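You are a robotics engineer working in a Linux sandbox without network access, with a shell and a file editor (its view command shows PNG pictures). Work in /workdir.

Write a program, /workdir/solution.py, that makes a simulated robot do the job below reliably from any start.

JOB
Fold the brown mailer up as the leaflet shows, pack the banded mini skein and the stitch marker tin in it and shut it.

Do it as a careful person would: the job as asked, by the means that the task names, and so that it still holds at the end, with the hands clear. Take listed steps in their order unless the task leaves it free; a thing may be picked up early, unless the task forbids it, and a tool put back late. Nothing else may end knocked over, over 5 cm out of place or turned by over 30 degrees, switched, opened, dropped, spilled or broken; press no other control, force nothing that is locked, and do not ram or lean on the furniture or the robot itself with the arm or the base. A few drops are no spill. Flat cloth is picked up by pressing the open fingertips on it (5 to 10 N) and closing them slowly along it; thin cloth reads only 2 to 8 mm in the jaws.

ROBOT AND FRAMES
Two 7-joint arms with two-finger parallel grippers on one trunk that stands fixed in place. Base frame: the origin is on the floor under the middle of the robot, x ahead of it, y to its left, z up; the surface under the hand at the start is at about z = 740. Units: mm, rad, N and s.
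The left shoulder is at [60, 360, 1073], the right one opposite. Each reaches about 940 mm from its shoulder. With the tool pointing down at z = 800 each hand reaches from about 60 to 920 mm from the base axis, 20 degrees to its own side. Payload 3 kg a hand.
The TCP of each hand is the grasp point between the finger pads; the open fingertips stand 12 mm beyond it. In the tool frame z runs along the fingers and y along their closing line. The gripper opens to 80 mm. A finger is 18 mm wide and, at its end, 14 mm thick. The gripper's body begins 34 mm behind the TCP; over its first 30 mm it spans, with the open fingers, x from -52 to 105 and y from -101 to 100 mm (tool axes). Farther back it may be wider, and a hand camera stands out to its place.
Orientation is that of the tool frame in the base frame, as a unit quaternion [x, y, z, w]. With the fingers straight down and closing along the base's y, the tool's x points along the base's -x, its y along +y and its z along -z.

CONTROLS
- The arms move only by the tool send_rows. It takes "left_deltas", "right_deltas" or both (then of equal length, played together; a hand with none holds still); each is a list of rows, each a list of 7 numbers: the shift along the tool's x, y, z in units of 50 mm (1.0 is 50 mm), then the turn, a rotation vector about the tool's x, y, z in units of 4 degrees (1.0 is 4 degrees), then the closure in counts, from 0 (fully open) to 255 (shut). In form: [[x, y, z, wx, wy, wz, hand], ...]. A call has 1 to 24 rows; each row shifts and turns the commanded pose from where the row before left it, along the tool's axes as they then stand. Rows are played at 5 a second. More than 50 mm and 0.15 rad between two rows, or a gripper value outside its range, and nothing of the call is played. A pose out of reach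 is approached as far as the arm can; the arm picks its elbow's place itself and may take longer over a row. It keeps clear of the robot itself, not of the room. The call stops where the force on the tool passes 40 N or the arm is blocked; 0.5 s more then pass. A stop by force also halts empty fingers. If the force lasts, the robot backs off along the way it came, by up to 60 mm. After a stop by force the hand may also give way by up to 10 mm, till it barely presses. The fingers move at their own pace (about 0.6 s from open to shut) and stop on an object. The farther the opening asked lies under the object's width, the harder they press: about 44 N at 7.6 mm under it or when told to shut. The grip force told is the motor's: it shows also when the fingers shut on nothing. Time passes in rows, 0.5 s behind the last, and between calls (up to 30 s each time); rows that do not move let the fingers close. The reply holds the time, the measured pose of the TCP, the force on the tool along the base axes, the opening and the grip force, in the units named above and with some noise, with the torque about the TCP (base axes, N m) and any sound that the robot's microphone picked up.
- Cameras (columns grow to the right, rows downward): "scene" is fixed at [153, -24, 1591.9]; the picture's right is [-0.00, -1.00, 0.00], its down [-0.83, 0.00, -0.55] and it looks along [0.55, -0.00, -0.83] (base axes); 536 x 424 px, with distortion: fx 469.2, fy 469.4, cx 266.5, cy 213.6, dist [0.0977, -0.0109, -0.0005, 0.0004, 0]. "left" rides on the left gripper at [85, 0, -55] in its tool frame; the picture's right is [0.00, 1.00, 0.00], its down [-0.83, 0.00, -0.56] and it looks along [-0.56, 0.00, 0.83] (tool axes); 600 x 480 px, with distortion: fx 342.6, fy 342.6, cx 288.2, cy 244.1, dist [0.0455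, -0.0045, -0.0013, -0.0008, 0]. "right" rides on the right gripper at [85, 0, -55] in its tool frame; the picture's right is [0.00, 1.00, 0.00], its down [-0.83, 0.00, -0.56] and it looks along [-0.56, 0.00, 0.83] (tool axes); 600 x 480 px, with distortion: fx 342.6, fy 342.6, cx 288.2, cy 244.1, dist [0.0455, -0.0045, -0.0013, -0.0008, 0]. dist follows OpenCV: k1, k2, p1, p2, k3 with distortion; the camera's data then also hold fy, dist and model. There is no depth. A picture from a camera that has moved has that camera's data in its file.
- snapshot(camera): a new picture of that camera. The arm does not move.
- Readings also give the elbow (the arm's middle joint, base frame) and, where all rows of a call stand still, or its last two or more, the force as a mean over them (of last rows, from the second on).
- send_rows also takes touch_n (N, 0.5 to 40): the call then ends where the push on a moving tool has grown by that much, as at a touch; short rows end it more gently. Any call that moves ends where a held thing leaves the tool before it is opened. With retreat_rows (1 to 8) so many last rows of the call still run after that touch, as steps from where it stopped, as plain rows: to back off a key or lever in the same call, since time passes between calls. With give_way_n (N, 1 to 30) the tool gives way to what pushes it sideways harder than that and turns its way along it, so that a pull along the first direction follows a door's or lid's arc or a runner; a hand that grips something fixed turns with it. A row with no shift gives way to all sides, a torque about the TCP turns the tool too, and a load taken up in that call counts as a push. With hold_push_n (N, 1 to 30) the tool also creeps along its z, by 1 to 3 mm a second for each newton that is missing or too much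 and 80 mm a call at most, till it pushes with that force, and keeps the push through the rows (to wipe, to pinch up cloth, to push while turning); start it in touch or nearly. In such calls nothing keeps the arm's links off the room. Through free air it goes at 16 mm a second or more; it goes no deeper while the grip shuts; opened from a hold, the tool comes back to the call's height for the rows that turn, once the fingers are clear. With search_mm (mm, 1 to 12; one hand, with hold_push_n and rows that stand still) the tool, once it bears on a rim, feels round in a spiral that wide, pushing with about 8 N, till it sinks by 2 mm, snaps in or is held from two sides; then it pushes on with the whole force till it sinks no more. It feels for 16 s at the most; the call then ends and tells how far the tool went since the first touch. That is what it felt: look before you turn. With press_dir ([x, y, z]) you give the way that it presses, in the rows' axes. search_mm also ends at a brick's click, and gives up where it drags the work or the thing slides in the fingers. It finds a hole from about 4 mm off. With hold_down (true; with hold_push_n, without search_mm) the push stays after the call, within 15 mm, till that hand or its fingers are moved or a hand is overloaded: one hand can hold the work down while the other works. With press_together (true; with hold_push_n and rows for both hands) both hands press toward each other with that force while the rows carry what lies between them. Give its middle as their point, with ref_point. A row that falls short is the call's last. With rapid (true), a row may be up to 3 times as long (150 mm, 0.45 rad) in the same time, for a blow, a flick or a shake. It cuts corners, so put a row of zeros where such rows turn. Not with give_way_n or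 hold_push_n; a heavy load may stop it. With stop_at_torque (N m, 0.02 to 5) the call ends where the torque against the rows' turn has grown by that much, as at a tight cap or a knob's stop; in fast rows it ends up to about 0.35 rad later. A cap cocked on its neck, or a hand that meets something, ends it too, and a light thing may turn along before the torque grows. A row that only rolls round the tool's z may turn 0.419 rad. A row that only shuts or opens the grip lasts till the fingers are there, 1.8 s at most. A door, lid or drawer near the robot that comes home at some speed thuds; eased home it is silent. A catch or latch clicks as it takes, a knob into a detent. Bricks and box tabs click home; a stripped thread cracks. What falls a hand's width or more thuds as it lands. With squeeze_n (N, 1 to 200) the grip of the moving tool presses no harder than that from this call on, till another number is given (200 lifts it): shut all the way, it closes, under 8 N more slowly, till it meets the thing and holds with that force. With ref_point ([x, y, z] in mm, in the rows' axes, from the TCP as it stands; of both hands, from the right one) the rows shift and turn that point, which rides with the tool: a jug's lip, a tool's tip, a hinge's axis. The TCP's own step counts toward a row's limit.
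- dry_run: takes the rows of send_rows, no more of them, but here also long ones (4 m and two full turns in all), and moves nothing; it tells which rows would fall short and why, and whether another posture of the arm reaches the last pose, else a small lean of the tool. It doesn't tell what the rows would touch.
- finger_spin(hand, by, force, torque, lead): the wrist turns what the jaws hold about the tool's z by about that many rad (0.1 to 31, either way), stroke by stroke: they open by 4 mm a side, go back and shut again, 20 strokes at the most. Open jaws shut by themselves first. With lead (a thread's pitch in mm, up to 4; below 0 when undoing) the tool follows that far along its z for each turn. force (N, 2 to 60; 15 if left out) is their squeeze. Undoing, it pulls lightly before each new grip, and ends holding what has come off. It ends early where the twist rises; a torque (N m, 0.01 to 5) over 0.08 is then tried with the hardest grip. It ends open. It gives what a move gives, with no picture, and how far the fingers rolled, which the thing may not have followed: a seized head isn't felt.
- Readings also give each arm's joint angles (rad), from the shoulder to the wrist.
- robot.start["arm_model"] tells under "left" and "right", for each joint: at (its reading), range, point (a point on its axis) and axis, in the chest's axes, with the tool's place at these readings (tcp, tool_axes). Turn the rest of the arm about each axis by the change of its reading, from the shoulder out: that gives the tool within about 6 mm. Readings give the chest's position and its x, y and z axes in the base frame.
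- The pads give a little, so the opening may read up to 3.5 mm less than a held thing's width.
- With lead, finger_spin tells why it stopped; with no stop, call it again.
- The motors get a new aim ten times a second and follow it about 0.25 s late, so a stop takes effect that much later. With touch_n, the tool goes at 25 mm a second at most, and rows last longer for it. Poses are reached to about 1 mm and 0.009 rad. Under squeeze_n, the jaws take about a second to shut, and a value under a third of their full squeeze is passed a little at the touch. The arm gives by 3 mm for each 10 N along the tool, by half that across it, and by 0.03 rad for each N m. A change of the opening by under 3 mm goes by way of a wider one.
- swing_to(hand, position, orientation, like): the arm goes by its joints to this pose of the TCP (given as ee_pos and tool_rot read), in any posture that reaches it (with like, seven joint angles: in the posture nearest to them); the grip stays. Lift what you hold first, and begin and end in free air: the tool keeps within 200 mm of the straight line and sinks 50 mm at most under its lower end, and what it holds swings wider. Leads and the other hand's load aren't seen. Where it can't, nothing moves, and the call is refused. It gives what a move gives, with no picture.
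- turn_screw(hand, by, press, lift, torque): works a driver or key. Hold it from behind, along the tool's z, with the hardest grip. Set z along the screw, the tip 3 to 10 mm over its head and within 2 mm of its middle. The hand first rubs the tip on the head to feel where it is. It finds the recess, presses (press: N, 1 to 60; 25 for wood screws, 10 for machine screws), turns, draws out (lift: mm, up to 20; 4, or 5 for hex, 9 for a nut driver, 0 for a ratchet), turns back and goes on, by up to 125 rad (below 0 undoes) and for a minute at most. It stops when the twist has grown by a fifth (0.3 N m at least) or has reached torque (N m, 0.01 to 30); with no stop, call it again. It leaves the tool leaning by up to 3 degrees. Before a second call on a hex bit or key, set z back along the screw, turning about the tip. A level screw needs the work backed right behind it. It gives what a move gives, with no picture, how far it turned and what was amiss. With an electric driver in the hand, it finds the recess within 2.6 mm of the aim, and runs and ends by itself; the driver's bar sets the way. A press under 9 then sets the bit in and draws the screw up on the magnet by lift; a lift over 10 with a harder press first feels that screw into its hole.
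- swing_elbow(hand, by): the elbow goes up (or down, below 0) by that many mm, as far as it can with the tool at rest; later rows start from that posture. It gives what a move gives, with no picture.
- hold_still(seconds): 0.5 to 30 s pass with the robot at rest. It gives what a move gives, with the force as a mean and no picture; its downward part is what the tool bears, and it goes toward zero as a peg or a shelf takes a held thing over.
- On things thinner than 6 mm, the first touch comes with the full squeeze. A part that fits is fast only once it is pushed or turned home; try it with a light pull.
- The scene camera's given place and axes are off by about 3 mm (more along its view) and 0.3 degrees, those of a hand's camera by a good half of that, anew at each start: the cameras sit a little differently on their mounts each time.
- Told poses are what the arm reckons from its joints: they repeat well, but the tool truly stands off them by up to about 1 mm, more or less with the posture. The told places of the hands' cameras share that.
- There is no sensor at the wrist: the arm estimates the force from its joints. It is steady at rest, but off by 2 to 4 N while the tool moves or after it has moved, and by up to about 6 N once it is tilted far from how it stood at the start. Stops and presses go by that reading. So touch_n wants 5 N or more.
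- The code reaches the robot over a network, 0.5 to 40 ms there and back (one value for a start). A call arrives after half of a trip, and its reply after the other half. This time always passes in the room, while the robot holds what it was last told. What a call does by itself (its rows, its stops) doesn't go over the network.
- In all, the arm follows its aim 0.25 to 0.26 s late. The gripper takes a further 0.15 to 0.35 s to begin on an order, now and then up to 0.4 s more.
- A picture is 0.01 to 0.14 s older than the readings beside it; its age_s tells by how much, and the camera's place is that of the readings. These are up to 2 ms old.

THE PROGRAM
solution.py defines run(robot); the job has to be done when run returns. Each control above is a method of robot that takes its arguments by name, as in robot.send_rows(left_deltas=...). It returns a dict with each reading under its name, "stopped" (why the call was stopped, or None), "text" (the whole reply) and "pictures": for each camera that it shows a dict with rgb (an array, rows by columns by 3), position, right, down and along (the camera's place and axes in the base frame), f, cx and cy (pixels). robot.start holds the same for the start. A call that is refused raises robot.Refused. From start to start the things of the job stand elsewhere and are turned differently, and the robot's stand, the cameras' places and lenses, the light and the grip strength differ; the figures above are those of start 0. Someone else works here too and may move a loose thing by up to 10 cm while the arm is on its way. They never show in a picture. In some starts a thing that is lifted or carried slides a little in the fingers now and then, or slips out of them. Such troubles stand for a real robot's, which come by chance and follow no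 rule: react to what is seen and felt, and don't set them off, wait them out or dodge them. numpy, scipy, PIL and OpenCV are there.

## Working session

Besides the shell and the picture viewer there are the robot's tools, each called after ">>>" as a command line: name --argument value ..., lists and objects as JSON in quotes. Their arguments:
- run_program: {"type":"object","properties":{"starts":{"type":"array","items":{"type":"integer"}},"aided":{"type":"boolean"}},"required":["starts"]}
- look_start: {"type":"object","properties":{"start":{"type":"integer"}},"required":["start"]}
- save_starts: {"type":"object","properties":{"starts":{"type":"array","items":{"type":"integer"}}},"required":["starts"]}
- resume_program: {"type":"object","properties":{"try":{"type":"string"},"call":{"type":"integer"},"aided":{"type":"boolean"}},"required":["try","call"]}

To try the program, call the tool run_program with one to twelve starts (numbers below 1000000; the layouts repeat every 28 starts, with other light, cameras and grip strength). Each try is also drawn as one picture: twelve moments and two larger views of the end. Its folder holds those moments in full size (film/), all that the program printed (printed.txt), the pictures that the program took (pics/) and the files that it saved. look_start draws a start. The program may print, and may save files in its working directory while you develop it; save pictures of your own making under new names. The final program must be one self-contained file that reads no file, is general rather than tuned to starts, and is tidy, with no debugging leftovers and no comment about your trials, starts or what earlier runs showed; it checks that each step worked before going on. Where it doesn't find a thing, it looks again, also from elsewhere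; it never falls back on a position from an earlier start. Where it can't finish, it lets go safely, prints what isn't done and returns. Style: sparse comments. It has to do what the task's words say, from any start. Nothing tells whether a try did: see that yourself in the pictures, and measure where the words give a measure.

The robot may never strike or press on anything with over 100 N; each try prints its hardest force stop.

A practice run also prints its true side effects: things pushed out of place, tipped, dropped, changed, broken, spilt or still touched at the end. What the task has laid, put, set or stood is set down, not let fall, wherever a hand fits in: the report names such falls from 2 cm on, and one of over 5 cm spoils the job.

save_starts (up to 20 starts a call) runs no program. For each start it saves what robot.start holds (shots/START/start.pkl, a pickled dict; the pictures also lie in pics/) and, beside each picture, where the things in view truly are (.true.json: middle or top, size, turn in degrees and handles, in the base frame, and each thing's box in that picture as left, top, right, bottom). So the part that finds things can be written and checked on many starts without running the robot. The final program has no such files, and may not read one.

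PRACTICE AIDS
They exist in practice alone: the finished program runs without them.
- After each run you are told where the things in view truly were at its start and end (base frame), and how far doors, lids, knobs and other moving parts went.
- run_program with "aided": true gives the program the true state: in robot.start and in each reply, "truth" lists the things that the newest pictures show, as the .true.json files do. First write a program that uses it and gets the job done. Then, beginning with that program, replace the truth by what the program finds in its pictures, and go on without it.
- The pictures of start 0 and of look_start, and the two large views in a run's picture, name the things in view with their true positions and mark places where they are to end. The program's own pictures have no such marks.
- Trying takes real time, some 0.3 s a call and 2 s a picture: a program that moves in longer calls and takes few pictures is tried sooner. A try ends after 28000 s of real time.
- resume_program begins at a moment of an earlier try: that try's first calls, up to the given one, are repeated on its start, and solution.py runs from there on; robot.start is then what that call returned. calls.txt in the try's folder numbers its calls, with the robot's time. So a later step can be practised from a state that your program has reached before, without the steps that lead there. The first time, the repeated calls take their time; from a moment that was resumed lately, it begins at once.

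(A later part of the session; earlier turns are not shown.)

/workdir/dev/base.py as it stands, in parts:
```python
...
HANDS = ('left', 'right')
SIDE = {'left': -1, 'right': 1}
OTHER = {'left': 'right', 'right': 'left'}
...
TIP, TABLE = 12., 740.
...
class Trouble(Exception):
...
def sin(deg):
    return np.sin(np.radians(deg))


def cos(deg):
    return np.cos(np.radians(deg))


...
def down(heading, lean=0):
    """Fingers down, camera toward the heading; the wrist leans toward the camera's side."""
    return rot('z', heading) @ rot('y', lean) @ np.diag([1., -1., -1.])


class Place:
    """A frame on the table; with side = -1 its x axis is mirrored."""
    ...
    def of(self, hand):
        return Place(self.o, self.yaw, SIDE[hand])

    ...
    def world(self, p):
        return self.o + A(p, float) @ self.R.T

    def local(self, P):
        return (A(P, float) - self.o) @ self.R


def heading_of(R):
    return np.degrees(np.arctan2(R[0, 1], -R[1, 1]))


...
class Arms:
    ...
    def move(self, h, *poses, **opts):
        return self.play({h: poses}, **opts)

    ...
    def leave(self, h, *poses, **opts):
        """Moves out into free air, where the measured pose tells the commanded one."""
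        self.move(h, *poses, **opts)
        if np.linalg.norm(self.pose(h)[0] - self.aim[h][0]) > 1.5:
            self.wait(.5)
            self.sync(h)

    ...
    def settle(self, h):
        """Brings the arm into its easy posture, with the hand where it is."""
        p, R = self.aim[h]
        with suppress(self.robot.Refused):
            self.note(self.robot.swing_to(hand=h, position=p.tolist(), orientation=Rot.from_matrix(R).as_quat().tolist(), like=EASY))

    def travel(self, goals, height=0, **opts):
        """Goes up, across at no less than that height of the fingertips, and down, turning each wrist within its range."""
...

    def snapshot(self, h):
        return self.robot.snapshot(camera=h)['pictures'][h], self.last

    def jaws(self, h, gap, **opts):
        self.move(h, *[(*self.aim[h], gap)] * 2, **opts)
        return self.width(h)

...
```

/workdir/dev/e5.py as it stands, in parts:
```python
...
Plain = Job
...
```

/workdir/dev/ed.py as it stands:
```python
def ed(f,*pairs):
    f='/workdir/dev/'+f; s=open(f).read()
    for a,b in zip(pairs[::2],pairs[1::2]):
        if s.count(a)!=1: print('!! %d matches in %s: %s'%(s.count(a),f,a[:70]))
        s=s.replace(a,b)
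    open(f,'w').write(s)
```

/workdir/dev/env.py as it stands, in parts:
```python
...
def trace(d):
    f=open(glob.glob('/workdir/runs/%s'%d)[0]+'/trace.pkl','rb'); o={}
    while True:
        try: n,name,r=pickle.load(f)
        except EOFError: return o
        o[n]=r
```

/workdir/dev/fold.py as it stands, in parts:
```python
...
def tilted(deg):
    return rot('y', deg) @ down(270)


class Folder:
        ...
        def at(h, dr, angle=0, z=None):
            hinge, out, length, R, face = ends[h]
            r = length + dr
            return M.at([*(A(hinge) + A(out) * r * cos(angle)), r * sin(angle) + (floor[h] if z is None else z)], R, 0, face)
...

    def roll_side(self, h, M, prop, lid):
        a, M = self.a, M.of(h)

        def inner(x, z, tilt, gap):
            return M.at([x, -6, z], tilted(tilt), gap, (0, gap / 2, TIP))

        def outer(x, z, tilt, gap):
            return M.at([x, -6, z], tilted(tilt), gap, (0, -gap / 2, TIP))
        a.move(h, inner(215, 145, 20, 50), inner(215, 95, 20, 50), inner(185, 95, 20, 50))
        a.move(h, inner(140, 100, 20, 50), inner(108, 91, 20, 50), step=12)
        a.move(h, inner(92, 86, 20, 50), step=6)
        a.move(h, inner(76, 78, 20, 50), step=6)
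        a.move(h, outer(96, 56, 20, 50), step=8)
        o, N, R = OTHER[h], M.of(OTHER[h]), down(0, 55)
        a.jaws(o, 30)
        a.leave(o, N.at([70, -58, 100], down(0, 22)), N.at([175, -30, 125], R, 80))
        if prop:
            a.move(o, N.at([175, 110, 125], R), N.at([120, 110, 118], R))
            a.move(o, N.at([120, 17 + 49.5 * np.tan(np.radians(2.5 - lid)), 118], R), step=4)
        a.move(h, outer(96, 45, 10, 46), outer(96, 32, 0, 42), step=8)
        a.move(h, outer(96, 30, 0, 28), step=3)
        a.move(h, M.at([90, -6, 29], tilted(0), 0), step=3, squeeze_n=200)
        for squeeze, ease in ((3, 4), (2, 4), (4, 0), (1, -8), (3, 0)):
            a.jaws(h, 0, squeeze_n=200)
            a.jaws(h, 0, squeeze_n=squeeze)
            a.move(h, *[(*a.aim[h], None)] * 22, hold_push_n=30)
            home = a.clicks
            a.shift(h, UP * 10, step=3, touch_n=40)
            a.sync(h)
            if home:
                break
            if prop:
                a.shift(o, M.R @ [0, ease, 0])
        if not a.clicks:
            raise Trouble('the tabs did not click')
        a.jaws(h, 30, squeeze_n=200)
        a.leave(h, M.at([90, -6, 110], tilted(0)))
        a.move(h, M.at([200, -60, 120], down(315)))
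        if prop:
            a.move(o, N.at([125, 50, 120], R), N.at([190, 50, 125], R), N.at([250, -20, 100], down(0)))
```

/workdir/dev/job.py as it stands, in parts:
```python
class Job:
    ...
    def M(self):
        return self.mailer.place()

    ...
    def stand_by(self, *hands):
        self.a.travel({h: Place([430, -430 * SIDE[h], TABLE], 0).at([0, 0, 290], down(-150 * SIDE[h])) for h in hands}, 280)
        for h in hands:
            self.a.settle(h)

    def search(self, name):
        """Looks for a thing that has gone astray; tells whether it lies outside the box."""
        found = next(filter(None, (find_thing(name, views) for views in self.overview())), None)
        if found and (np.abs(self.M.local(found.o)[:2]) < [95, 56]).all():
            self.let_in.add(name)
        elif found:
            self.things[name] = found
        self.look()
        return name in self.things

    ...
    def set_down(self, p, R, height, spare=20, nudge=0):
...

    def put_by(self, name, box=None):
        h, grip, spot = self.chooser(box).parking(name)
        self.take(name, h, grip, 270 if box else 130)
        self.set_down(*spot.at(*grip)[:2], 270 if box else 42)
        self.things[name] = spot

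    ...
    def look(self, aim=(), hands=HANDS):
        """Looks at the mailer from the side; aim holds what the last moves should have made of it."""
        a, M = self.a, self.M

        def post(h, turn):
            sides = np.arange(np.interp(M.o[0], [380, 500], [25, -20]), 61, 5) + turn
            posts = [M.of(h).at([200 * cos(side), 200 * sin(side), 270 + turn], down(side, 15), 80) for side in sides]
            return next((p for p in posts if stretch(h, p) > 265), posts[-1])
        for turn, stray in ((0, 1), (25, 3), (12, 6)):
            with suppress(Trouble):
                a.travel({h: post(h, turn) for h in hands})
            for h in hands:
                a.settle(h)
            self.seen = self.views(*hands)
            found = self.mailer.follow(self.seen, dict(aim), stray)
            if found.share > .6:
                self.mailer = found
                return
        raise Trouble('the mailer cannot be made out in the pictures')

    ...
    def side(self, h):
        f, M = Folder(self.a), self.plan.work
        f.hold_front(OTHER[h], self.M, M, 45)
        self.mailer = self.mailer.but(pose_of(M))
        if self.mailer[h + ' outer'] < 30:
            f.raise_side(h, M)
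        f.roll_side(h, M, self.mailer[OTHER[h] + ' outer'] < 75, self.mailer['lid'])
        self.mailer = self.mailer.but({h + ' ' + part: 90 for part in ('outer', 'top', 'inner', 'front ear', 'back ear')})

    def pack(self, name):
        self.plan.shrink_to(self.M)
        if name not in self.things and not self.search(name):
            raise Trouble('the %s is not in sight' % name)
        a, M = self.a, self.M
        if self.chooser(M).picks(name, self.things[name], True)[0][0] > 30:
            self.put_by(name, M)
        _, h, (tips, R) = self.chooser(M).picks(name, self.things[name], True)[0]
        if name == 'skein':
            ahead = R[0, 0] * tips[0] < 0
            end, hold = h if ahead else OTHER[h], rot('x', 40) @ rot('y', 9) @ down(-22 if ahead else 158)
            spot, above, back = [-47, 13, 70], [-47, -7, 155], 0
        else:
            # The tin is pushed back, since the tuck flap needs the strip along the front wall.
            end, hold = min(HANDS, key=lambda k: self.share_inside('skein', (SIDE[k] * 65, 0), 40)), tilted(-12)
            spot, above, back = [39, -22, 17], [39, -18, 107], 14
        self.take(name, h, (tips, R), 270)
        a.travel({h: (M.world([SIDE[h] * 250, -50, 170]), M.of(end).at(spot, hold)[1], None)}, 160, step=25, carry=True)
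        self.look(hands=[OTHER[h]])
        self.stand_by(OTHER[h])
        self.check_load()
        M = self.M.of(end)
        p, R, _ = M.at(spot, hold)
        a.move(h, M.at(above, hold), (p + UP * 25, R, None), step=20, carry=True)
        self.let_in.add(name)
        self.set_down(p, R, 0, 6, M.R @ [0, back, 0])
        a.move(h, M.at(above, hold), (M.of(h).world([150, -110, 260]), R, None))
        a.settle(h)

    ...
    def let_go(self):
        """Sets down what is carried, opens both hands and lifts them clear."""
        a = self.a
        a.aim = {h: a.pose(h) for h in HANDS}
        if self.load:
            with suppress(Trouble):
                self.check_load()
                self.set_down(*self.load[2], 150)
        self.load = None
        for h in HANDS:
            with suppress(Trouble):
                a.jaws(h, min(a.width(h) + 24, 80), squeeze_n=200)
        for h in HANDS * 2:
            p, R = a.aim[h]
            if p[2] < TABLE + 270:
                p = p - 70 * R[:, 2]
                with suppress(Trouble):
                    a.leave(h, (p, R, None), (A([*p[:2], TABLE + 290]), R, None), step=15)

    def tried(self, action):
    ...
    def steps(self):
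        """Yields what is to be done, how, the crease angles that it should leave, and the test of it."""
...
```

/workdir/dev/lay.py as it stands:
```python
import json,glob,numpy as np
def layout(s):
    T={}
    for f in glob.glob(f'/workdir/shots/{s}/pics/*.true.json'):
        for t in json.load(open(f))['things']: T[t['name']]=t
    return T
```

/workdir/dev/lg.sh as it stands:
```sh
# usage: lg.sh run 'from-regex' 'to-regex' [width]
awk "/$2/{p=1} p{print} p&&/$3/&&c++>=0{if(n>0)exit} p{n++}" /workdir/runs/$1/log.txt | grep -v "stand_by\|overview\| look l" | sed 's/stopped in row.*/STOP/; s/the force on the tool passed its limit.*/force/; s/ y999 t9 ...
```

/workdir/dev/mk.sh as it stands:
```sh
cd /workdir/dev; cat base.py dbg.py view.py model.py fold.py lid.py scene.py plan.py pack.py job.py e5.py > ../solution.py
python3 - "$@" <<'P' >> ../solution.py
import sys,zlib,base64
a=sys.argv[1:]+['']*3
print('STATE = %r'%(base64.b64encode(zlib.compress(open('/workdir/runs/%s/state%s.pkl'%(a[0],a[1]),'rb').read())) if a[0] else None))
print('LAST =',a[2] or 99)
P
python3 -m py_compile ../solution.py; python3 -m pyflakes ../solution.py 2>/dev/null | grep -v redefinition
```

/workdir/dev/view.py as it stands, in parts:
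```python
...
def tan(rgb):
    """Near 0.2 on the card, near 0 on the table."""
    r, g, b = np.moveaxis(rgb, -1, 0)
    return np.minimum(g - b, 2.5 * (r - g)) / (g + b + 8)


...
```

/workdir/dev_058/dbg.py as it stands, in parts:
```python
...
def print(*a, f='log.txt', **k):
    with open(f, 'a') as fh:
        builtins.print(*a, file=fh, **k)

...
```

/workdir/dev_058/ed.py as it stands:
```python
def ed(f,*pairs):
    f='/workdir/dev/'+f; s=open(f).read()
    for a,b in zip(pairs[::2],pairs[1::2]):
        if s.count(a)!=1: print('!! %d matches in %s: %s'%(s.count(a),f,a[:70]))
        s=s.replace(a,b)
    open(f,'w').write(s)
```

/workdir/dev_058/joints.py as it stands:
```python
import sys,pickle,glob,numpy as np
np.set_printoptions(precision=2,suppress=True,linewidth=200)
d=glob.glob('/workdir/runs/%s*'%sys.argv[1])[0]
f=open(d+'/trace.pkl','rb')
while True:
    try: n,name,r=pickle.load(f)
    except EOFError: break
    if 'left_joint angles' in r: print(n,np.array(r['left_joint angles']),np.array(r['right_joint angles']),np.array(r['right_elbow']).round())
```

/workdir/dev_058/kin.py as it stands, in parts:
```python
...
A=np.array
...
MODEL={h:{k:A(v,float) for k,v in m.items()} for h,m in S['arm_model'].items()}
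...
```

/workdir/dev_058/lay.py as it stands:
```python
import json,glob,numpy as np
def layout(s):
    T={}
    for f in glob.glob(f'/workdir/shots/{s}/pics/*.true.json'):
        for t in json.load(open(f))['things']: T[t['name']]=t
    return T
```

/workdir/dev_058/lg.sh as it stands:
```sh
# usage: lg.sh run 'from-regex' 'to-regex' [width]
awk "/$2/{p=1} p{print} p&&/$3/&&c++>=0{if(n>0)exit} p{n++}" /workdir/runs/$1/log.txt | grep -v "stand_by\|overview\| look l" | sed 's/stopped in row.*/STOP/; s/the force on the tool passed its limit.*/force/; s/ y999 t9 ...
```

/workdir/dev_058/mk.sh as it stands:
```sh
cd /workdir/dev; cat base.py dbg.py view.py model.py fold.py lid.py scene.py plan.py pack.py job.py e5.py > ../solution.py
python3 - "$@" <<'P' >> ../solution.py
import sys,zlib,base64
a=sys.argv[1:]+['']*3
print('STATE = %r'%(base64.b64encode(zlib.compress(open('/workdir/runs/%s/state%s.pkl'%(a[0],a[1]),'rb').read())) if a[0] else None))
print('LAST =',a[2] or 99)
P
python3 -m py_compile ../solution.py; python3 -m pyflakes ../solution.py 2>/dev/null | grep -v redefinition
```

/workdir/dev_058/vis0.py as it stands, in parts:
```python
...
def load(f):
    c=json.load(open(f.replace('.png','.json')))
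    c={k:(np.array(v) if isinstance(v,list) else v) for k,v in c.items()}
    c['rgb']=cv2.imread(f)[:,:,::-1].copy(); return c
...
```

```bash
cd /workdir/dev; cat > sk4.py <<'P'
exec(open('/workdir/dev/env.py').read())
import kin
print(kin.MODEL['left']['range'].T)
for d in sys.argv[1:]:
    T=trace(d); log=open('/workdir/runs/%s/log.txt'%d).read()
    a,b=[int(re.search(r'STEP %d .*call (\d+)'%i,log)[1]) for i in (7,8)]
    ns=[(int(n),h) for n,h in re.findall(r'^(\d+) \d+s pack (.)',log,re.M) if a<int(n)<b][-4:]
    h={'l':'left','r':'right'}[ns[0][1]]
    print(d[4:],h[0],*[''.join('%5.1f'%v for v in A(T[n][h+'_joint angles'])[[0,2,4,5,6]])+' |' for n in (ns[0][0]-1,ns[-2][0],ns[-1][0])])
P
python3 sk4.py 059_start10 059_start3 059_start9 059_start14 061_start11 061_start12 061_start4 061_start5 062_start13 062_start15 062_start16 062_start17 062_start19 062_start20 062_start21
```

```text
[[-2.9 -1.7 -2.9  0.1 -2.9 -0.6 -3.6]
 [ 2.9  1.7  2.9  3.   2.9  3.1  2.1]]
start10 l  -0.6  0.2 -0.5  0.7 -0.3 |  -0.9  1.3 -2.3  0.9  0.9 |  -0.1  0.0 -2.3 -0.2  1.2 |
start3 l   0.2 -0.0  0.1  0.9  0.1 |   0.6  0.3 -1.6  0.4  0.9 |   0.4  0.2 -1.4  0.2  0.7 |
start9 l   0.1  0.0  1.4  0.2 -1.8 |   1.0 -0.2 -1.3  0.5  0.0 |   1.0 -0.2 -1.2  0.6 -0.2 |
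start14 l   0.1  0.0  0.5  0.1 -0.6 |   1.0 -0.3 -1.3  0.4 -0.0 |   1.0 -0.2 -1.2  0.6 -0.3 |
start11 l   0.1  0.0  0.6  0.4 -1.3 |   1.2 -0.4 -1.1  0.4 -0.1 |   1.3 -0.4 -1.2  0.7 -0.2 |
start12 l   0.2  0.2 -0.3  0.7 -0.1 |   0.1  0.8 -2.0  0.6  0.9 |  -0.5  0.9 -1.7 -0.2  0.9 |
start4 l  -0.2  0.2 -0.2  1.2 -0.0 |  -0.6  1.2 -2.1  0.9  1.0 |  -0.2  0.4 -2.3 -0.2  1.4 |
start5 l   0.0  0.1  0.5  0.5 -1.5 |   1.2 -0.4 -1.1  0.4 -0.1 |   1.3 -0.4 -1.2  0.7 -0.2 |
start13 l   0.3 -0.1 -0.4  1.0 -1.4 |   1.6 -0.7  0.3 -0.0 -0.5 |   2.8 -1.9  0.3 -0.1 -0.7 |
start15 l   0.2  0.1  0.4  0.5 -1.1 |   1.3 -0.5 -1.1  0.4 -0.1 |   1.3 -0.4 -1.2  0.7 -0.2 |
start16 l   0.1  0.0  0.7  0.5 -1.6 |   1.3 -0.5 -1.0  0.4 -0.2 |   1.4 -0.5 -1.2  0.7 -0.2 |
start17 l   0.3  0.0  0.3  0.7 -1.0 |   1.3 -0.5 -1.0  0.4 -0.2 |   1.4 -0.5 -1.2  0.7 -0.2 |Traceback (most recent call last):
  File "/workdir/dev/sk4.py", line 8, in <module>
    h={'l':'left','r':'right'}[ns[0][1]]
                               ~~^^^
IndexError: list index out of range
```

```bash
cd /workdir/dev; python3 - <<'P'
from ed import ed
ed('fold.py',
"def roll_side(self, h, M, prop, lid):\n", "def roll_side(self, h, M, prop, lid, sprung):\n",
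"""        a.move(h, outer(96, 56, 20, 50), step=8)
        o, N, R = OTHER[h], M.of(OTHER[h]), down(0, 55)
        a.jaws(o, 30)
        a.leave(o, N.at([70, -58, 100], down(0, 22)), N.at([175, -30, 125], R, 80))
        if prop:
            a.move(o, N.at([175, 110, 125], R), N.at([120, 110, 118], R))
            a.move(o, N.at([120, 17 + 49.5 * np.tan(np.radians(2.5 - lid)), 118], R), step=4)
        a.move(h, outer(96, 45, 10, 46), outer(96, 32, 0, 42), step=8)
        a.move(h, outer(96, 30, 0, 28), step=3)
        a.move(h, M.at([90, -6, 29], tilted(0), 0), step=3, squeeze_n=200)
        for squeeze, ease in ((3, 4), (2, 4), (4, 0), (1, -8), (3, 0)):
            a.jaws(h, 0, squeeze_n=200)
""",
"""        a.move(h, outer(96, 56, 20, 50), step=8)
        if sprung:
            a.move(h, outer(96, 45, 15, 40), outer(96, 36, 10, 30), step=4)
        # The free hand props the back wall up for the first side, and keeps the box from tipping for the second.
        o, N, R = OTHER[h], M.of(OTHER[h]), down(0, 55) if prop else down(-40, 35)
        a.jaws(o, 30)
        a.leave(o, N.at([70, -58, 100], down(0, 22)), N.at([175, -30, 125], R, 80) if prop else N.at([83, -35, 110], R))
        if prop:
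            a.move(o, N.at([175, 110, 125], R), N.at([120, 110, 118], R))
            a.move(o, N.at([120, 17 + 49.5 * np.tan(np.radians(2.5 - lid)), 118], R), step=4)
        else:
            a.move(o, N.at([83, -35, 79], R, 0), step=8)
        if not sprung:
            a.move(h, outer(96, 45, 10, 46), outer(96, 32, 0, 42), step=8)
        a.move(h, outer(96, 30, 0, 28), step=3)
        a.move(h, M.at([90, -6, 29], tilted(0), 0), step=3, squeeze_n=200)
        for squeeze, ease in ((3, 4), (2, 4), (4, 0), (1, -8), (3, 0)):
            if a.jaws(h, 0, squeeze_n=200) > 25:
                raise Trouble('the inner wall is wedged across the fingers')
""",
"""N.at([190, 50, 125], R), N.at([250, -20, 100], down(0)))
""","""N.at([190, 50, 125], R))
        else:
            a.move(o, N.at([110, -50, 115], R))
        a.move(o, N.at([250, -20, 100], down(0)))
""")
ed('job.py',
"f.roll_side(h, M, self.mailer[OTHER[h] + ' outer'] < 75, self.mailer['lid'])",
"f.roll_side(h, M, self.mailer[OTHER[h] + ' outer'] < 75, self.mailer['lid'], self.mailer[h + ' top'] + self.mailer[h + ' inner'] > 65)",
"[-47, 13, 70], [-47, -7, 155], 0","[-30, 13, 70], [-30, -7, 155], 0",
"""        a.travel({h: (M.world([SIDE[h] * 250, -50, 170]), M.of(end).at(spot, hold)[1], None)}, 160, step=25, carry=True)
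""","""        beside, level = M.of(h).world([250, -80, 195]), down(heading_of(M.of(end).at(spot, hold)[1]))
        a.travel({h: (beside, level, None)}, self.headroom(h, beside), step=25, carry=True)
""",
"(M.of(h).world([150, -110, 260]), R, None))","(M.of(h).world([170, -90, 280]), level, None))",
"self.set_down(*self.load[2], 150)","_, h, (p, R) = self.load\n                self.set_down(p, R, self.headroom(h, p))",
"""    def put_by(self""","""    def headroom(self, h, goal):
        \"\"\"How high to carry a thing, so that it passes over the standing lid where the way crosses the box.\"\"\"
        x, y, _ = self.M.local(np.linspace(self.a.aim[h][0], goal, 20)).T
        return 300 if ((np.abs(x) < 200) & (np.abs(y - 60) < 150)).any() else 160

    def put_by(self""",
"""        for h in HANDS * 2:
            p, R = a.aim[h]
            if p[2] < TABLE + 270:
                p = p - 70 * R[:, 2]
                with suppress(Trouble):
                    a.leave(h, (p, R, None), (A([*p[:2], TABLE + 290]), R, None), step=15)
""","""        for h in HANDS * 2:
            p, R = a.aim[h]
            if p[2] < TABLE + 270:
                p = p - 70 * R[:, 2]
                with suppress(Trouble):
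                    a.leave(h, (p, R, None), (A([*p[:2], TABLE + 290]), R, None), step=15)
""",
"""            with suppress(Trouble):
                a.travel({h: post(h, turn) for h in hands})
            for h in hands:
                a.settle(h)
""","""            with suppress(Trouble):
                a.travel({h: post(h, turn) for h in hands})
            for h in hands:
                a.settle(h)
""")
ed('e5.py',"        self.look()\n","        self.look(list(Plain.steps(self))[self.first][2] if REDO else ())\n")
P
grep -n "^27[0-9]\|^28[01]" ../runs/062_start21/log.txt | cut -c1-220 | tail -12; grep "^27[0-9]" ../runs/062_start21/calls.txt; python3 joints.py 062_start21 | grep -E "^27[4-9]"| cut -c1-110
```

```text
228:270 530s let_go r(585 -165 290.1)w79.8  
229:271 531s let_go l(-147 -93 245.3)w65.7  
230:272 532s let_go l(-146 -94 246.4)w65.7  left hand out of reach, approached as far as the arm can: row 1 (row 1: joint 1, 7 at its end (1 is at the shoulder); short by 12.
231:273 533s let_go l(-145 -96 247.6)w65.7  left hand out of reach, approached as far as the arm can: row 1 (row 1: joint 1, 7 at its end (1 is at the shoulder); short by 13.
232:274 534s look l(-146 -94 246.4)w79.6 r(552 -157 288.1)w79.8  left hand out of reach, approached as far as the arm can: row 2 (row 2: joint 1, 7 at its end (1 is at the shoulder); short by 5.0
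235:279 546s stand_by r(585 -165 290.2)w79.8  
236:281 548s take l(-110 -63 270.8)w79.6  left hand out of reach, approached as far as the arm can: row 3 (row 3: joint 5, 6 at its end (1 is at the shoulder); short by 10.
270 530.0 s send_rows
271 531.3 s send_rows
272 532.1 s send_rows
273 532.8 s send_rows
274 534.3 s send_rows
275 535.0 s swing_to
276 542.8 s swing_to
277 542.8 s snapshot
278 542.9 s snapshot
279 545.6 s send_rows
274 [ 2.86  0.48 -2.18  2.75  2.5  -0.39 -3.62] [-0.07 -0.51 -0.03  2.67 -0.    0.97 -0.69] [ -23. -357. 1389.
275 [ 2.86  0.48 -2.18  2.75  2.5  -0.39 -3.62] [-0.07 -0.51 -0.03  2.67 -0.    0.97 -0.69] [ -23. -357. 1389.
276 [-0.88 -1.04  0.92  2.84 -2.05 -0.56  0.59] [-0.07 -0.51 -0.03  2.67 -0.    0.97 -0.69] [ -23. -357. 1389.
279 [-0.88 -1.04  0.92  2.84 -2.05 -0.56  0.59] [-0.12 -0.5  -0.07  2.64 -0.04  1.   -0.68] [ -18. -356. 1390.
```

```bash
cd /workdir/dev; python3 - <<'P'
from ed import ed
ed('base.py',
"""    def snapshot(self, h):""","""    def stand(self, goals, height=0):
        \"\"\"Travels to poses in free air and settles there, and also on the way if the arms get no farther.\"\"\"
        for _ in range(2):
            try:
                return self.travel(goals, height)
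            except Trouble:
                pass
            finally:
                for h in goals:
                    self.settle(h)

    def snapshot(self, h):""")
ed('job.py',
"""            with suppress(Trouble):
                a.travel({h: post(h, turn) for h in hands})
            for h in hands:
                a.settle(h)
""","""            a.stand({h: post(h, turn) for h in hands})
""",
"""        self.a.travel({h: Place([430, -430 * SIDE[h], TABLE], 0).at([0, 0, 290], down(-150 * SIDE[h])) for h in hands}, 280)
        for h in hands:
            self.a.settle(h)
""","""        self.a.stand({h: Place([430, -430 * SIDE[h], TABLE], 0).at([0, 0, 290], down(-150 * SIDE[h])) for h in hands}, 280)
""")
ed('mk.sh',"['']*3","['']*4","print('LAST =',a[2] or 99)","print('LAST =',a[2] or 99); print('REDO =',a[3] or 0)")
P
sh mk.sh 062_start18 6 6 1
```

```text
(no output)
```

>>> resume_program --try "062_start18" --call 249 --aided true

```text
start 18: the program ran to its end; ended at 561 s after 38 calls; force stops 0; side effects: none; picture: runs/063_start18/film.png
truly, at the start (base frame, mm): brown mailer middle [407.0, -76.0, 741.0], turned -114.0 degrees; banded mini skein middle [643.0, 253.0, 752.0], turned -144.0 degrees; brown mailer inside top [411.0, -77.0, 743.0], turned -114.0 degrees; stitch marker tin middle [433.0, -323.0, 749.0], turned -76.0 degrees; brown mailer right lid wing middle [521.0, -244.0, 741.0], turned to 0.0 degrees (shut 90.0, open 0.0); brown mailer right back ear middle [439.0, -215.0, 741.0], turned to 0.0 degrees (shut 90.0, open 0.0); brown mailer right wall top middle [340.0, -225.0, 741.0], turned to 0.0 degrees (shut 90.0, open 0.0); brown mailer right inner wall middle [325.0, -258.0, 741.0], turned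 to 0.0 degrees (shut 90.0, open 0.0); brown mailer right outer wall middle [355.0, -192.0, 741.0], turned to -0.0 degrees (shut 90.0, open 0.0); brown mailer lid middle [565.0, -147.0, 741.0], turned to -0.0 degrees (shut 90.0, open 0.0); brown mailer left inner wall middle [489.0, 107.0, 741.0], turned to 0.0 degrees (shut 90.0, open 0.0); brown mailer back wall middle [487.0, -112.0, 741.0], turned to -0.0 degrees (shut 90.0, open 0.0); brown mailer left wall top middle [474.0, 74.0, 741.0], turned to 0.0 degrees (shut 90.0, open 0.0); brown mailer tuck flap middle [640.0, -181.0, 741.0], turned to -0.0 degrees (shut 90.0, open 0.0); brown mailer left outer wall middle [459.0, 40.0, 741.0], turned to -0.0 degrees (shut 90.0, open 0.0); brown mailer left back ear middle [532.0, -7.0, 741.0], turned to 0.0 degrees (shut 90.0, open 0.0)
truly, at the end (base frame, mm): brown mailer middle [502.0, -151.0, 741.0], turned -98.0 degrees; banded mini skein middle [643.0, 253.0, 752.0], turned -144.0 degrees; brown mailer inside top [506.0, -152.0, 743.0], turned -98.0 degrees; stitch marker tin middle [710.0, -335.0, 749.0], turned -75.0 degrees; brown mailer left lid wing middle [579.0, -54.0, 860.0], turned to 1.3 degrees (shut 90.0, open 0.0); brown mailer right lid wing middle [550.0, -266.0, 860.0], turned to 0.0 degrees (shut 90.0, open 0.0); brown mailer tuck flap middle [563.0, -159.0, 942.0], turned to 16.1 degrees (shut 90.0, open 0.0); brown mailer right wall top middle [490.0, -241.0, 809.0], turned to 88.6 degrees (shut 90.0, open 0.0); brown mailer left wall top middle [514.0, -62.0, 809.0], turned to 89.1 degrees (shut 90.0, open 0.0); brown mailer right outer wall middle [489.0, -244.0, 775.0], turned to 89.6 degrees (shut 90.0, open 0.0); brown mailer left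 outer wall middle [515.0, -58.0, 775.0], turned to 89.6 degrees (shut 90.0, open 0.0); brown mailer right inner wall middle [490.0, -237.0, 776.0], turned to 90.7 degrees (shut 90.0, open 0.0); brown mailer left inner wall middle [514.0, -66.0, 776.0], turned to 90.3 degrees (shut 90.0, open 0.0); brown mailer lid middle [565.0, -160.0, 861.0], turned to 0.4 degrees (shut 90.0, open 0.0); brown mailer right back ear middle [522.0, -245.0, 775.0], turned to 89.4 degrees (shut 90.0, open 0.0); brown mailer left back ear middle [547.0, -66.0, 775.0], turned to 89.4 degrees (shut 90.0, open 0.0)
truly, parts that move: brown mailer right lid wing turns from 90 (shut) to 0 (open) degrees: 0 at the start, 0 to 0 on the way, 0 at the end; brown mailer right back ear turns from 90 (shut) to 0 (open) degrees: 0 at the start, 0 to 141.1 on the way, 89.4 at the end; brown mailer right wall top turns from 90 (shut) to 0 (open) degrees: 0 at the start, -4 to 90.6 on the way, 88.6 at the end; brown mailer right inner wall turns from 90 (shut) to 0 (open) degrees: 0 at the start, 0 to 124.9 on the way, 90.7 at the end; brown mailer right outer wall turns from 90 (shut) to 0 (open) degrees: -0 at the start, -0 to 90.5 on the way, 89.6 at the end; brown mailer lid turns from 90 (shut) to 0 (open) degrees: -0 at the start, -13.2 to 11.2 on the way, 0.4 at the end; brown mailer left inner wall turns from 90 (shut) to 0 (open) degrees: 0 at the start, 0 to 134.4 on the way, 90.3 at the end; brown mailer back wall turns from 90 (shut) to 0 (open) degrees: -0 at the start, -0.1 to 132.3 on the way, 85.2 at the end
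The mailer is folded, packed and shut.
```

```bash
cd /workdir; sh dev/lg.sh 063_start18 'STEP 6' 'NONE' 110 | tail -n +8; sh dev/mk.sh 062_start18 6
```

```text
12 roll_side l(-101 -6 68.9)w49.8 lbe=85 lo=64 lt=16 li=92 
13 roll_side l(-74 -6 64.0)w50.2 lbe=89 lo=87 li=84 
14 roll_side l(-82 -6 38.5)w30.8 lt=22 li=123 
15 roll_side r(45 -54 38.3)w29.6 
16 roll_side r(83 -35 110.1)w29.6 
17 roll_side r(83 -35 79.8)w0.0 
18 roll_side l(-81 -6 29.7)w27.4 lo=90 li=132 |M 500 -149 741 y-98 t0 
19 roll_side l(-87 -6 29.5)w14.1 lt=42 li=128 |M 501 -147 741 y-98 t0 
20 roll_side l(-90 -6 28.6)w9.1 lt=54 li=124 |M 500 -149 741 y-98 t0 
21 roll_side l(-90 -5 28.4)w10.6 lt=56 li=121 
22 roll_side l(-89 -5 26.3)F(-5 -5 28)w12.2 lt=70 li=107 
23 roll_side l(-90 -6 26.5)F(-1 4 8)w11.0 |M 502 -151 741 y-98 t0 
24 roll_side l(-90 -6 26.7)F(0 2 9)w9.1 li=111 
25 roll_side l(-90 -6 26.6)F(-1 1 9)w9.1 
26 roll_side l(-89 -5 24.0)F(-5 -3 30)w11.4 lt=89 li=91 heard: click, click
27 roll_side l(-90 -6 24.3)F(0 4 8)w9.5 |M 502 -151 743 y-98 t1 
28 roll_side l(-90 -6 24.5)w29.6 |M 502 -151 741 y-98 t0 
29 roll_side l(-92 -10 105.1)w29.6 
31 roll_side l(-200 -62 120.5)w29.6 
32 roll_side r(110 -53 115.4)w0.0 
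33 roll_side r(250 -22 100.7)w0.0 
34 stand l(-189 -71 271.2)w79.8 r(187 -71 270.4)w80.2 
LOOK [(0, 98), (-75, 98), (-80, 98)] 1.0 0.0 0.3 
The mailer is folded, packed and shut.
```

>>> resume_program --try "062_start18" --call 201 --aided true

```text
start 18: the program ran to its end; ended at 743 s after 166 calls; force stops 0; side effects: none; picture: runs/064_start18/film.png
truly, at the start (base frame, mm): brown mailer middle [407.0, -76.0, 741.0], turned -114.0 degrees; banded mini skein middle [643.0, 253.0, 752.0], turned -144.0 degrees; brown mailer inside top [411.0, -77.0, 743.0], turned -114.0 degrees; stitch marker tin middle [433.0, -323.0, 749.0], turned -76.0 degrees; brown mailer right lid wing middle [521.0, -244.0, 741.0], turned to 0.0 degrees (shut 90.0, open 0.0); brown mailer right back ear middle [439.0, -215.0, 741.0], turned to 0.0 degrees (shut 90.0, open 0.0); brown mailer right wall top middle [340.0, -225.0, 741.0], turned to 0.0 degrees (shut 90.0, open 0.0); brown mailer right inner wall middle [325.0, -258.0, 741.0], turned to 0.0 degrees (shut 90.0, open 0.0); brown mailer right outer wall middle [355.0, -192.0, 741.0], turned to -0.0 degrees (shut 90.0, open 0.0); brown mailer lid middle [565.0, -147.0, 741.0], turned to -0.0 degrees (shut 90.0, open 0.0); brown mailer left inner wall middle [489.0, 107.0, 741.0], turned to 0.0 degrees (shut 90.0, open 0.0); brown mailer back wall middle [487.0, -112.0, 741.0], turned to -0.0 degrees (shut 90.0, open 0.0); brown mailer left wall top middle [474.0, 74.0, 741.0], turned to 0.0 degrees (shut 90.0, open 0.0); brown mailer tuck flap middle [640.0, -181.0, 741.0], turned to -0.0 degrees (shut 90.0, open 0.0); brown mailer left outer wall middle [459.0, 40.0, 741.0], turned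 to -0.0 degrees (shut 90.0, open 0.0); brown mailer left back ear middle [532.0, -7.0, 741.0], turned to 0.0 degrees (shut 90.0, open 0.0)
truly, at the end (base frame, mm): brown mailer right wall top middle [480.0, -242.0, 809.0], turned to 88.5 degrees (shut 90.0, open 0.0); brown mailer left wall top middle [512.0, -64.0, 809.0], turned to 87.7 degrees (shut 90.0, open 0.0); brown mailer right lid wing middle [484.0, -235.0, 782.0], turned to 89.1 degrees (shut 90.0, open 0.0); brown mailer right outer wall middle [479.0, -245.0, 775.0], turned to 89.6 degrees (shut 90.0, open 0.0); brown mailer right inner wall middle [480.0, -238.0, 776.0], turned to 90.9 degrees (shut 90.0, open 0.0); brown mailer left lid wing middle [514.0, -74.0, 782.0], turned to 92.1 degrees (shut 90.0, open 0.0); brown mailer left outer wall middle [513.0, -61.0, 775.0], turned to 89.6 degrees (shut 90.0, open 0.0); brown mailer left inner wall middle [512.0, -68.0, 776.0], turned to 91.7 degrees (shut 90.0, open 0.0); brown mailer lid middle [499.0, -153.0, 807.0], turned to 92.4 degrees (shut 90.0, open 0.0); brown mailer tuck flap middle [447.0, -144.0, 776.0], turned to 87.1 degrees (shut 90.0, open 0.0); brown mailer front wall middle [443.0, -143.0, 775.0], turned to 89.9 degrees (shut 90.0, open 0.0); brown mailer back wall middle [550.0, -163.0, 775.0], turned to 89.2 degrees (shut 90.0, open 0.0); mailer leaflet middle [852.0, 14.0, 873.0], turned -88.0 degrees
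truly, parts that move: brown mailer right lid wing turns from 90 (shut) to 0 (open) degrees: 0 at the start, -1.3 to 159.3 on the way, 89.1 at the end; brown mailer right back ear turns from 90 (shut) to 0 (open) degrees: 0 at the start, 0 to 141.1 on the way, 89.5 at the end; brown mailer right wall top turns from 90 (shut) to 0 (open) degrees: 0 at the start, -4 to 90.6 on the way, 88.5 at the end; brown mailer right inner wall turns from 90 (shut) to 0 (open) degrees: 0 at the start, 0 to 124.9 on the way, 90.9 at the end; brown mailer right outer wall turns from 90 (shut) to 0 (open) degrees: -0 at the start, -0 to 90.5 on the way, 89.6 at the end; brown mailer lid turns from 90 (shut) to 0 (open) degrees: -0 at the start, -13.2 to 92.4 on the way, 92.4 at the end; brown mailer left inner wall turns from 90 (shut) to 0 (open) degrees: 0 at the start, 0 to 126.3 on the way, 91.7 at the end; brown mailer back wall turns from 90 (shut) to 0 (open) degrees: -0 at the start, -0.1 to 132.3 on the way, 89.2 at the end
The mailer is folded, packed and shut.
```

```bash
cd /workdir; sh dev/lg.sh 064_start18 'STEP 6' 'STEP 9' 120 | tail -n +19 | grep -v "take\|stand"; cat > dev/fin.py <<'P'
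import sys,pickle,glob,re,numpy as np
for d in sorted(sum([glob.glob('/workdir/runs/'+a) for a in sys.argv[1:]],[])):
    f=open(d+'/trace.pkl','rb'); T={}
    while True:
        try: n,name,r=pickle.load(f)
        except EOFError: break
        for t in r.get('truth',[]): T[t['name']]={**T.get(t['name'],{}),**t}
    m=T['brown mailer']; y=np.radians(m['yaw']); R=np.array([[np.cos(y),-np.sin(y),0],[np.sin(y),np.cos(y),0],[0,0,1]])
    s=d[14:]
    for k in ('banded mini skein','stitch marker tin'):
        t=T[k]; s+=' %d,%d,%d'%tuple(np.round((np.array(t['centre'])-[*m['centre'][:2],740])@R))
    print(s,'t%d'%t.get('tilt',-1),*[round(T['brown mailer '+k]['now']) for k in ('back wall','lid','tuck flap')])
P
python3 dev/fin.py '064*'
```

```text
24 roll_side r(44 -54 38.6)w29.6 
25 roll_side r(81 -35 110.5)w29.6 lt=32 li=63 
26 roll_side r(81 -35 79.0)w0.0 
27 roll_side l(-76 -6 31.7)w42.2 lfe=89 lo=87 lt=28 li=115 
28 roll_side l(-81 -6 30.1)w27.7 lo=89 li=126 |M 501 -149 741 y-98 t0 
29 roll_side l(-89 -7 29.2)w11.4 lt=49 
30 roll_side l(-90 -7 29.0)w8.7 lt=57 li=122 
31 roll_side l(-90 -7 29.0)w9.5 
32 roll_side l(-89 -6 26.2)F(-7 -6 31)w11.0 lt=70 li=108 
33 roll_side l(-90 -6 25.2)F(-2 4 8)w10.3 lt=81 li=98 |M 502 -151 742 y-98 t0 heard: click, click
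34 roll_side l(-90 -6 25.2)F(-1 6 6)w9.1 
35 roll_side l(-90 -6 25.2)F(0 3 8)w9.5 
36 roll_side l(-89 -6 24.2)F(-5 -4 31)w11.0 lt=89 li=91 
37 roll_side l(-90 -6 24.5)w9.9 STOP
38 roll_side l(-89 -6 34.5)w9.9 |M 502 -150 748 y-98 t2 
39 roll_side l(-90 -6 34.6)w30.0 |M 502 -151 741 y-98 t0 
40 roll_side l(-91 -8 110.3)w30.0 
41 roll_side l(-201 -62 120.5)w30.0 
42 roll_side r(110 -53 114.2)w0.0 
43 roll_side r(250 -22 100.2)w0.0 
LOOK [(0, 97), (-30, 97), (-99, 97)] 1.4 0.2 -0.2 
STEP 7 packing the skein after call 48
57 pack l(-251 -78 183.1)w14.1 |S 445 140 912 
LOOK [(0, 99), (-80, 99), (-122, 99)] 1.3 0.7 -0.3 
63 pack l(30 14 95.5)w14.1 |S 512 -151 815 
64 set_down l(29 14 95.5)w14.1 
65 set_down l(29 14 70.4)w14.1 |S 512 -150 790 
66 set_down l(29 14 70.4)w25.1 |S 510 -149 790 
67 set_down l(29 14 70.4)w41.0 |S 512 -176 755 
68 set_down l(28 15 94.9)w41.0 
69 pack l(-171 -87 267.7)w41.0 
LOOK [(0, 98), (-80, 98), (-114, 98)] 1.2 -0.0 -0.2 
STEP 8 packing the tin after call 75
84 pack r(231 -17 299.3)w46.4 |T 450 -377 1039 y-106 t0 
85 pack r(250 -80 184.0)w46.4 |T 386 -387 923 y-114 t0 
LOOK [(0, 96), (-80, 96), (-148, 96)] 0.9 -0.3 -0.1 
91 pack r(-39 -20 42.7)w46.4 |T 485 -109 782 y-114 t12 
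92 set_down r(-39 -20 42.7)w46.4 
93 set_down r(-39 -21 17.7)w46.4 |T 485 -109 757 y-114 t12 
94 set_down r(-38 -7 18.1)w46.4 |S 514 -176 755|T 499 -111 757 y-114 t12 
95 set_down r(-39 -7 18.2)w47.1 
96 set_down r(-38 -6 18.2)w54.3 |T 499 -109 752 y-114 t0 
97 set_down r(-37 -6 43.0)w54.3 
98 pack r(171 -90 268.4)w54.3 
LOOK [(0, 97), (-80, 97), (-133, 97)] 1.2 0.3 -0.2 
STEP 9 creasing the flaps of the lid after call 104
064_start18 25,24,21 -41,-13,12 t0 89 92 87
```

```bash
cd /workdir/dev; python3 - <<'P'
from ed import ed
ed('job.py',"[-30, 13, 70], [-30, -7, 155], 0","[-18, 13, 70], [-18, -7, 155], 0")
P
sh mk.sh
```

```text
(no output)
```

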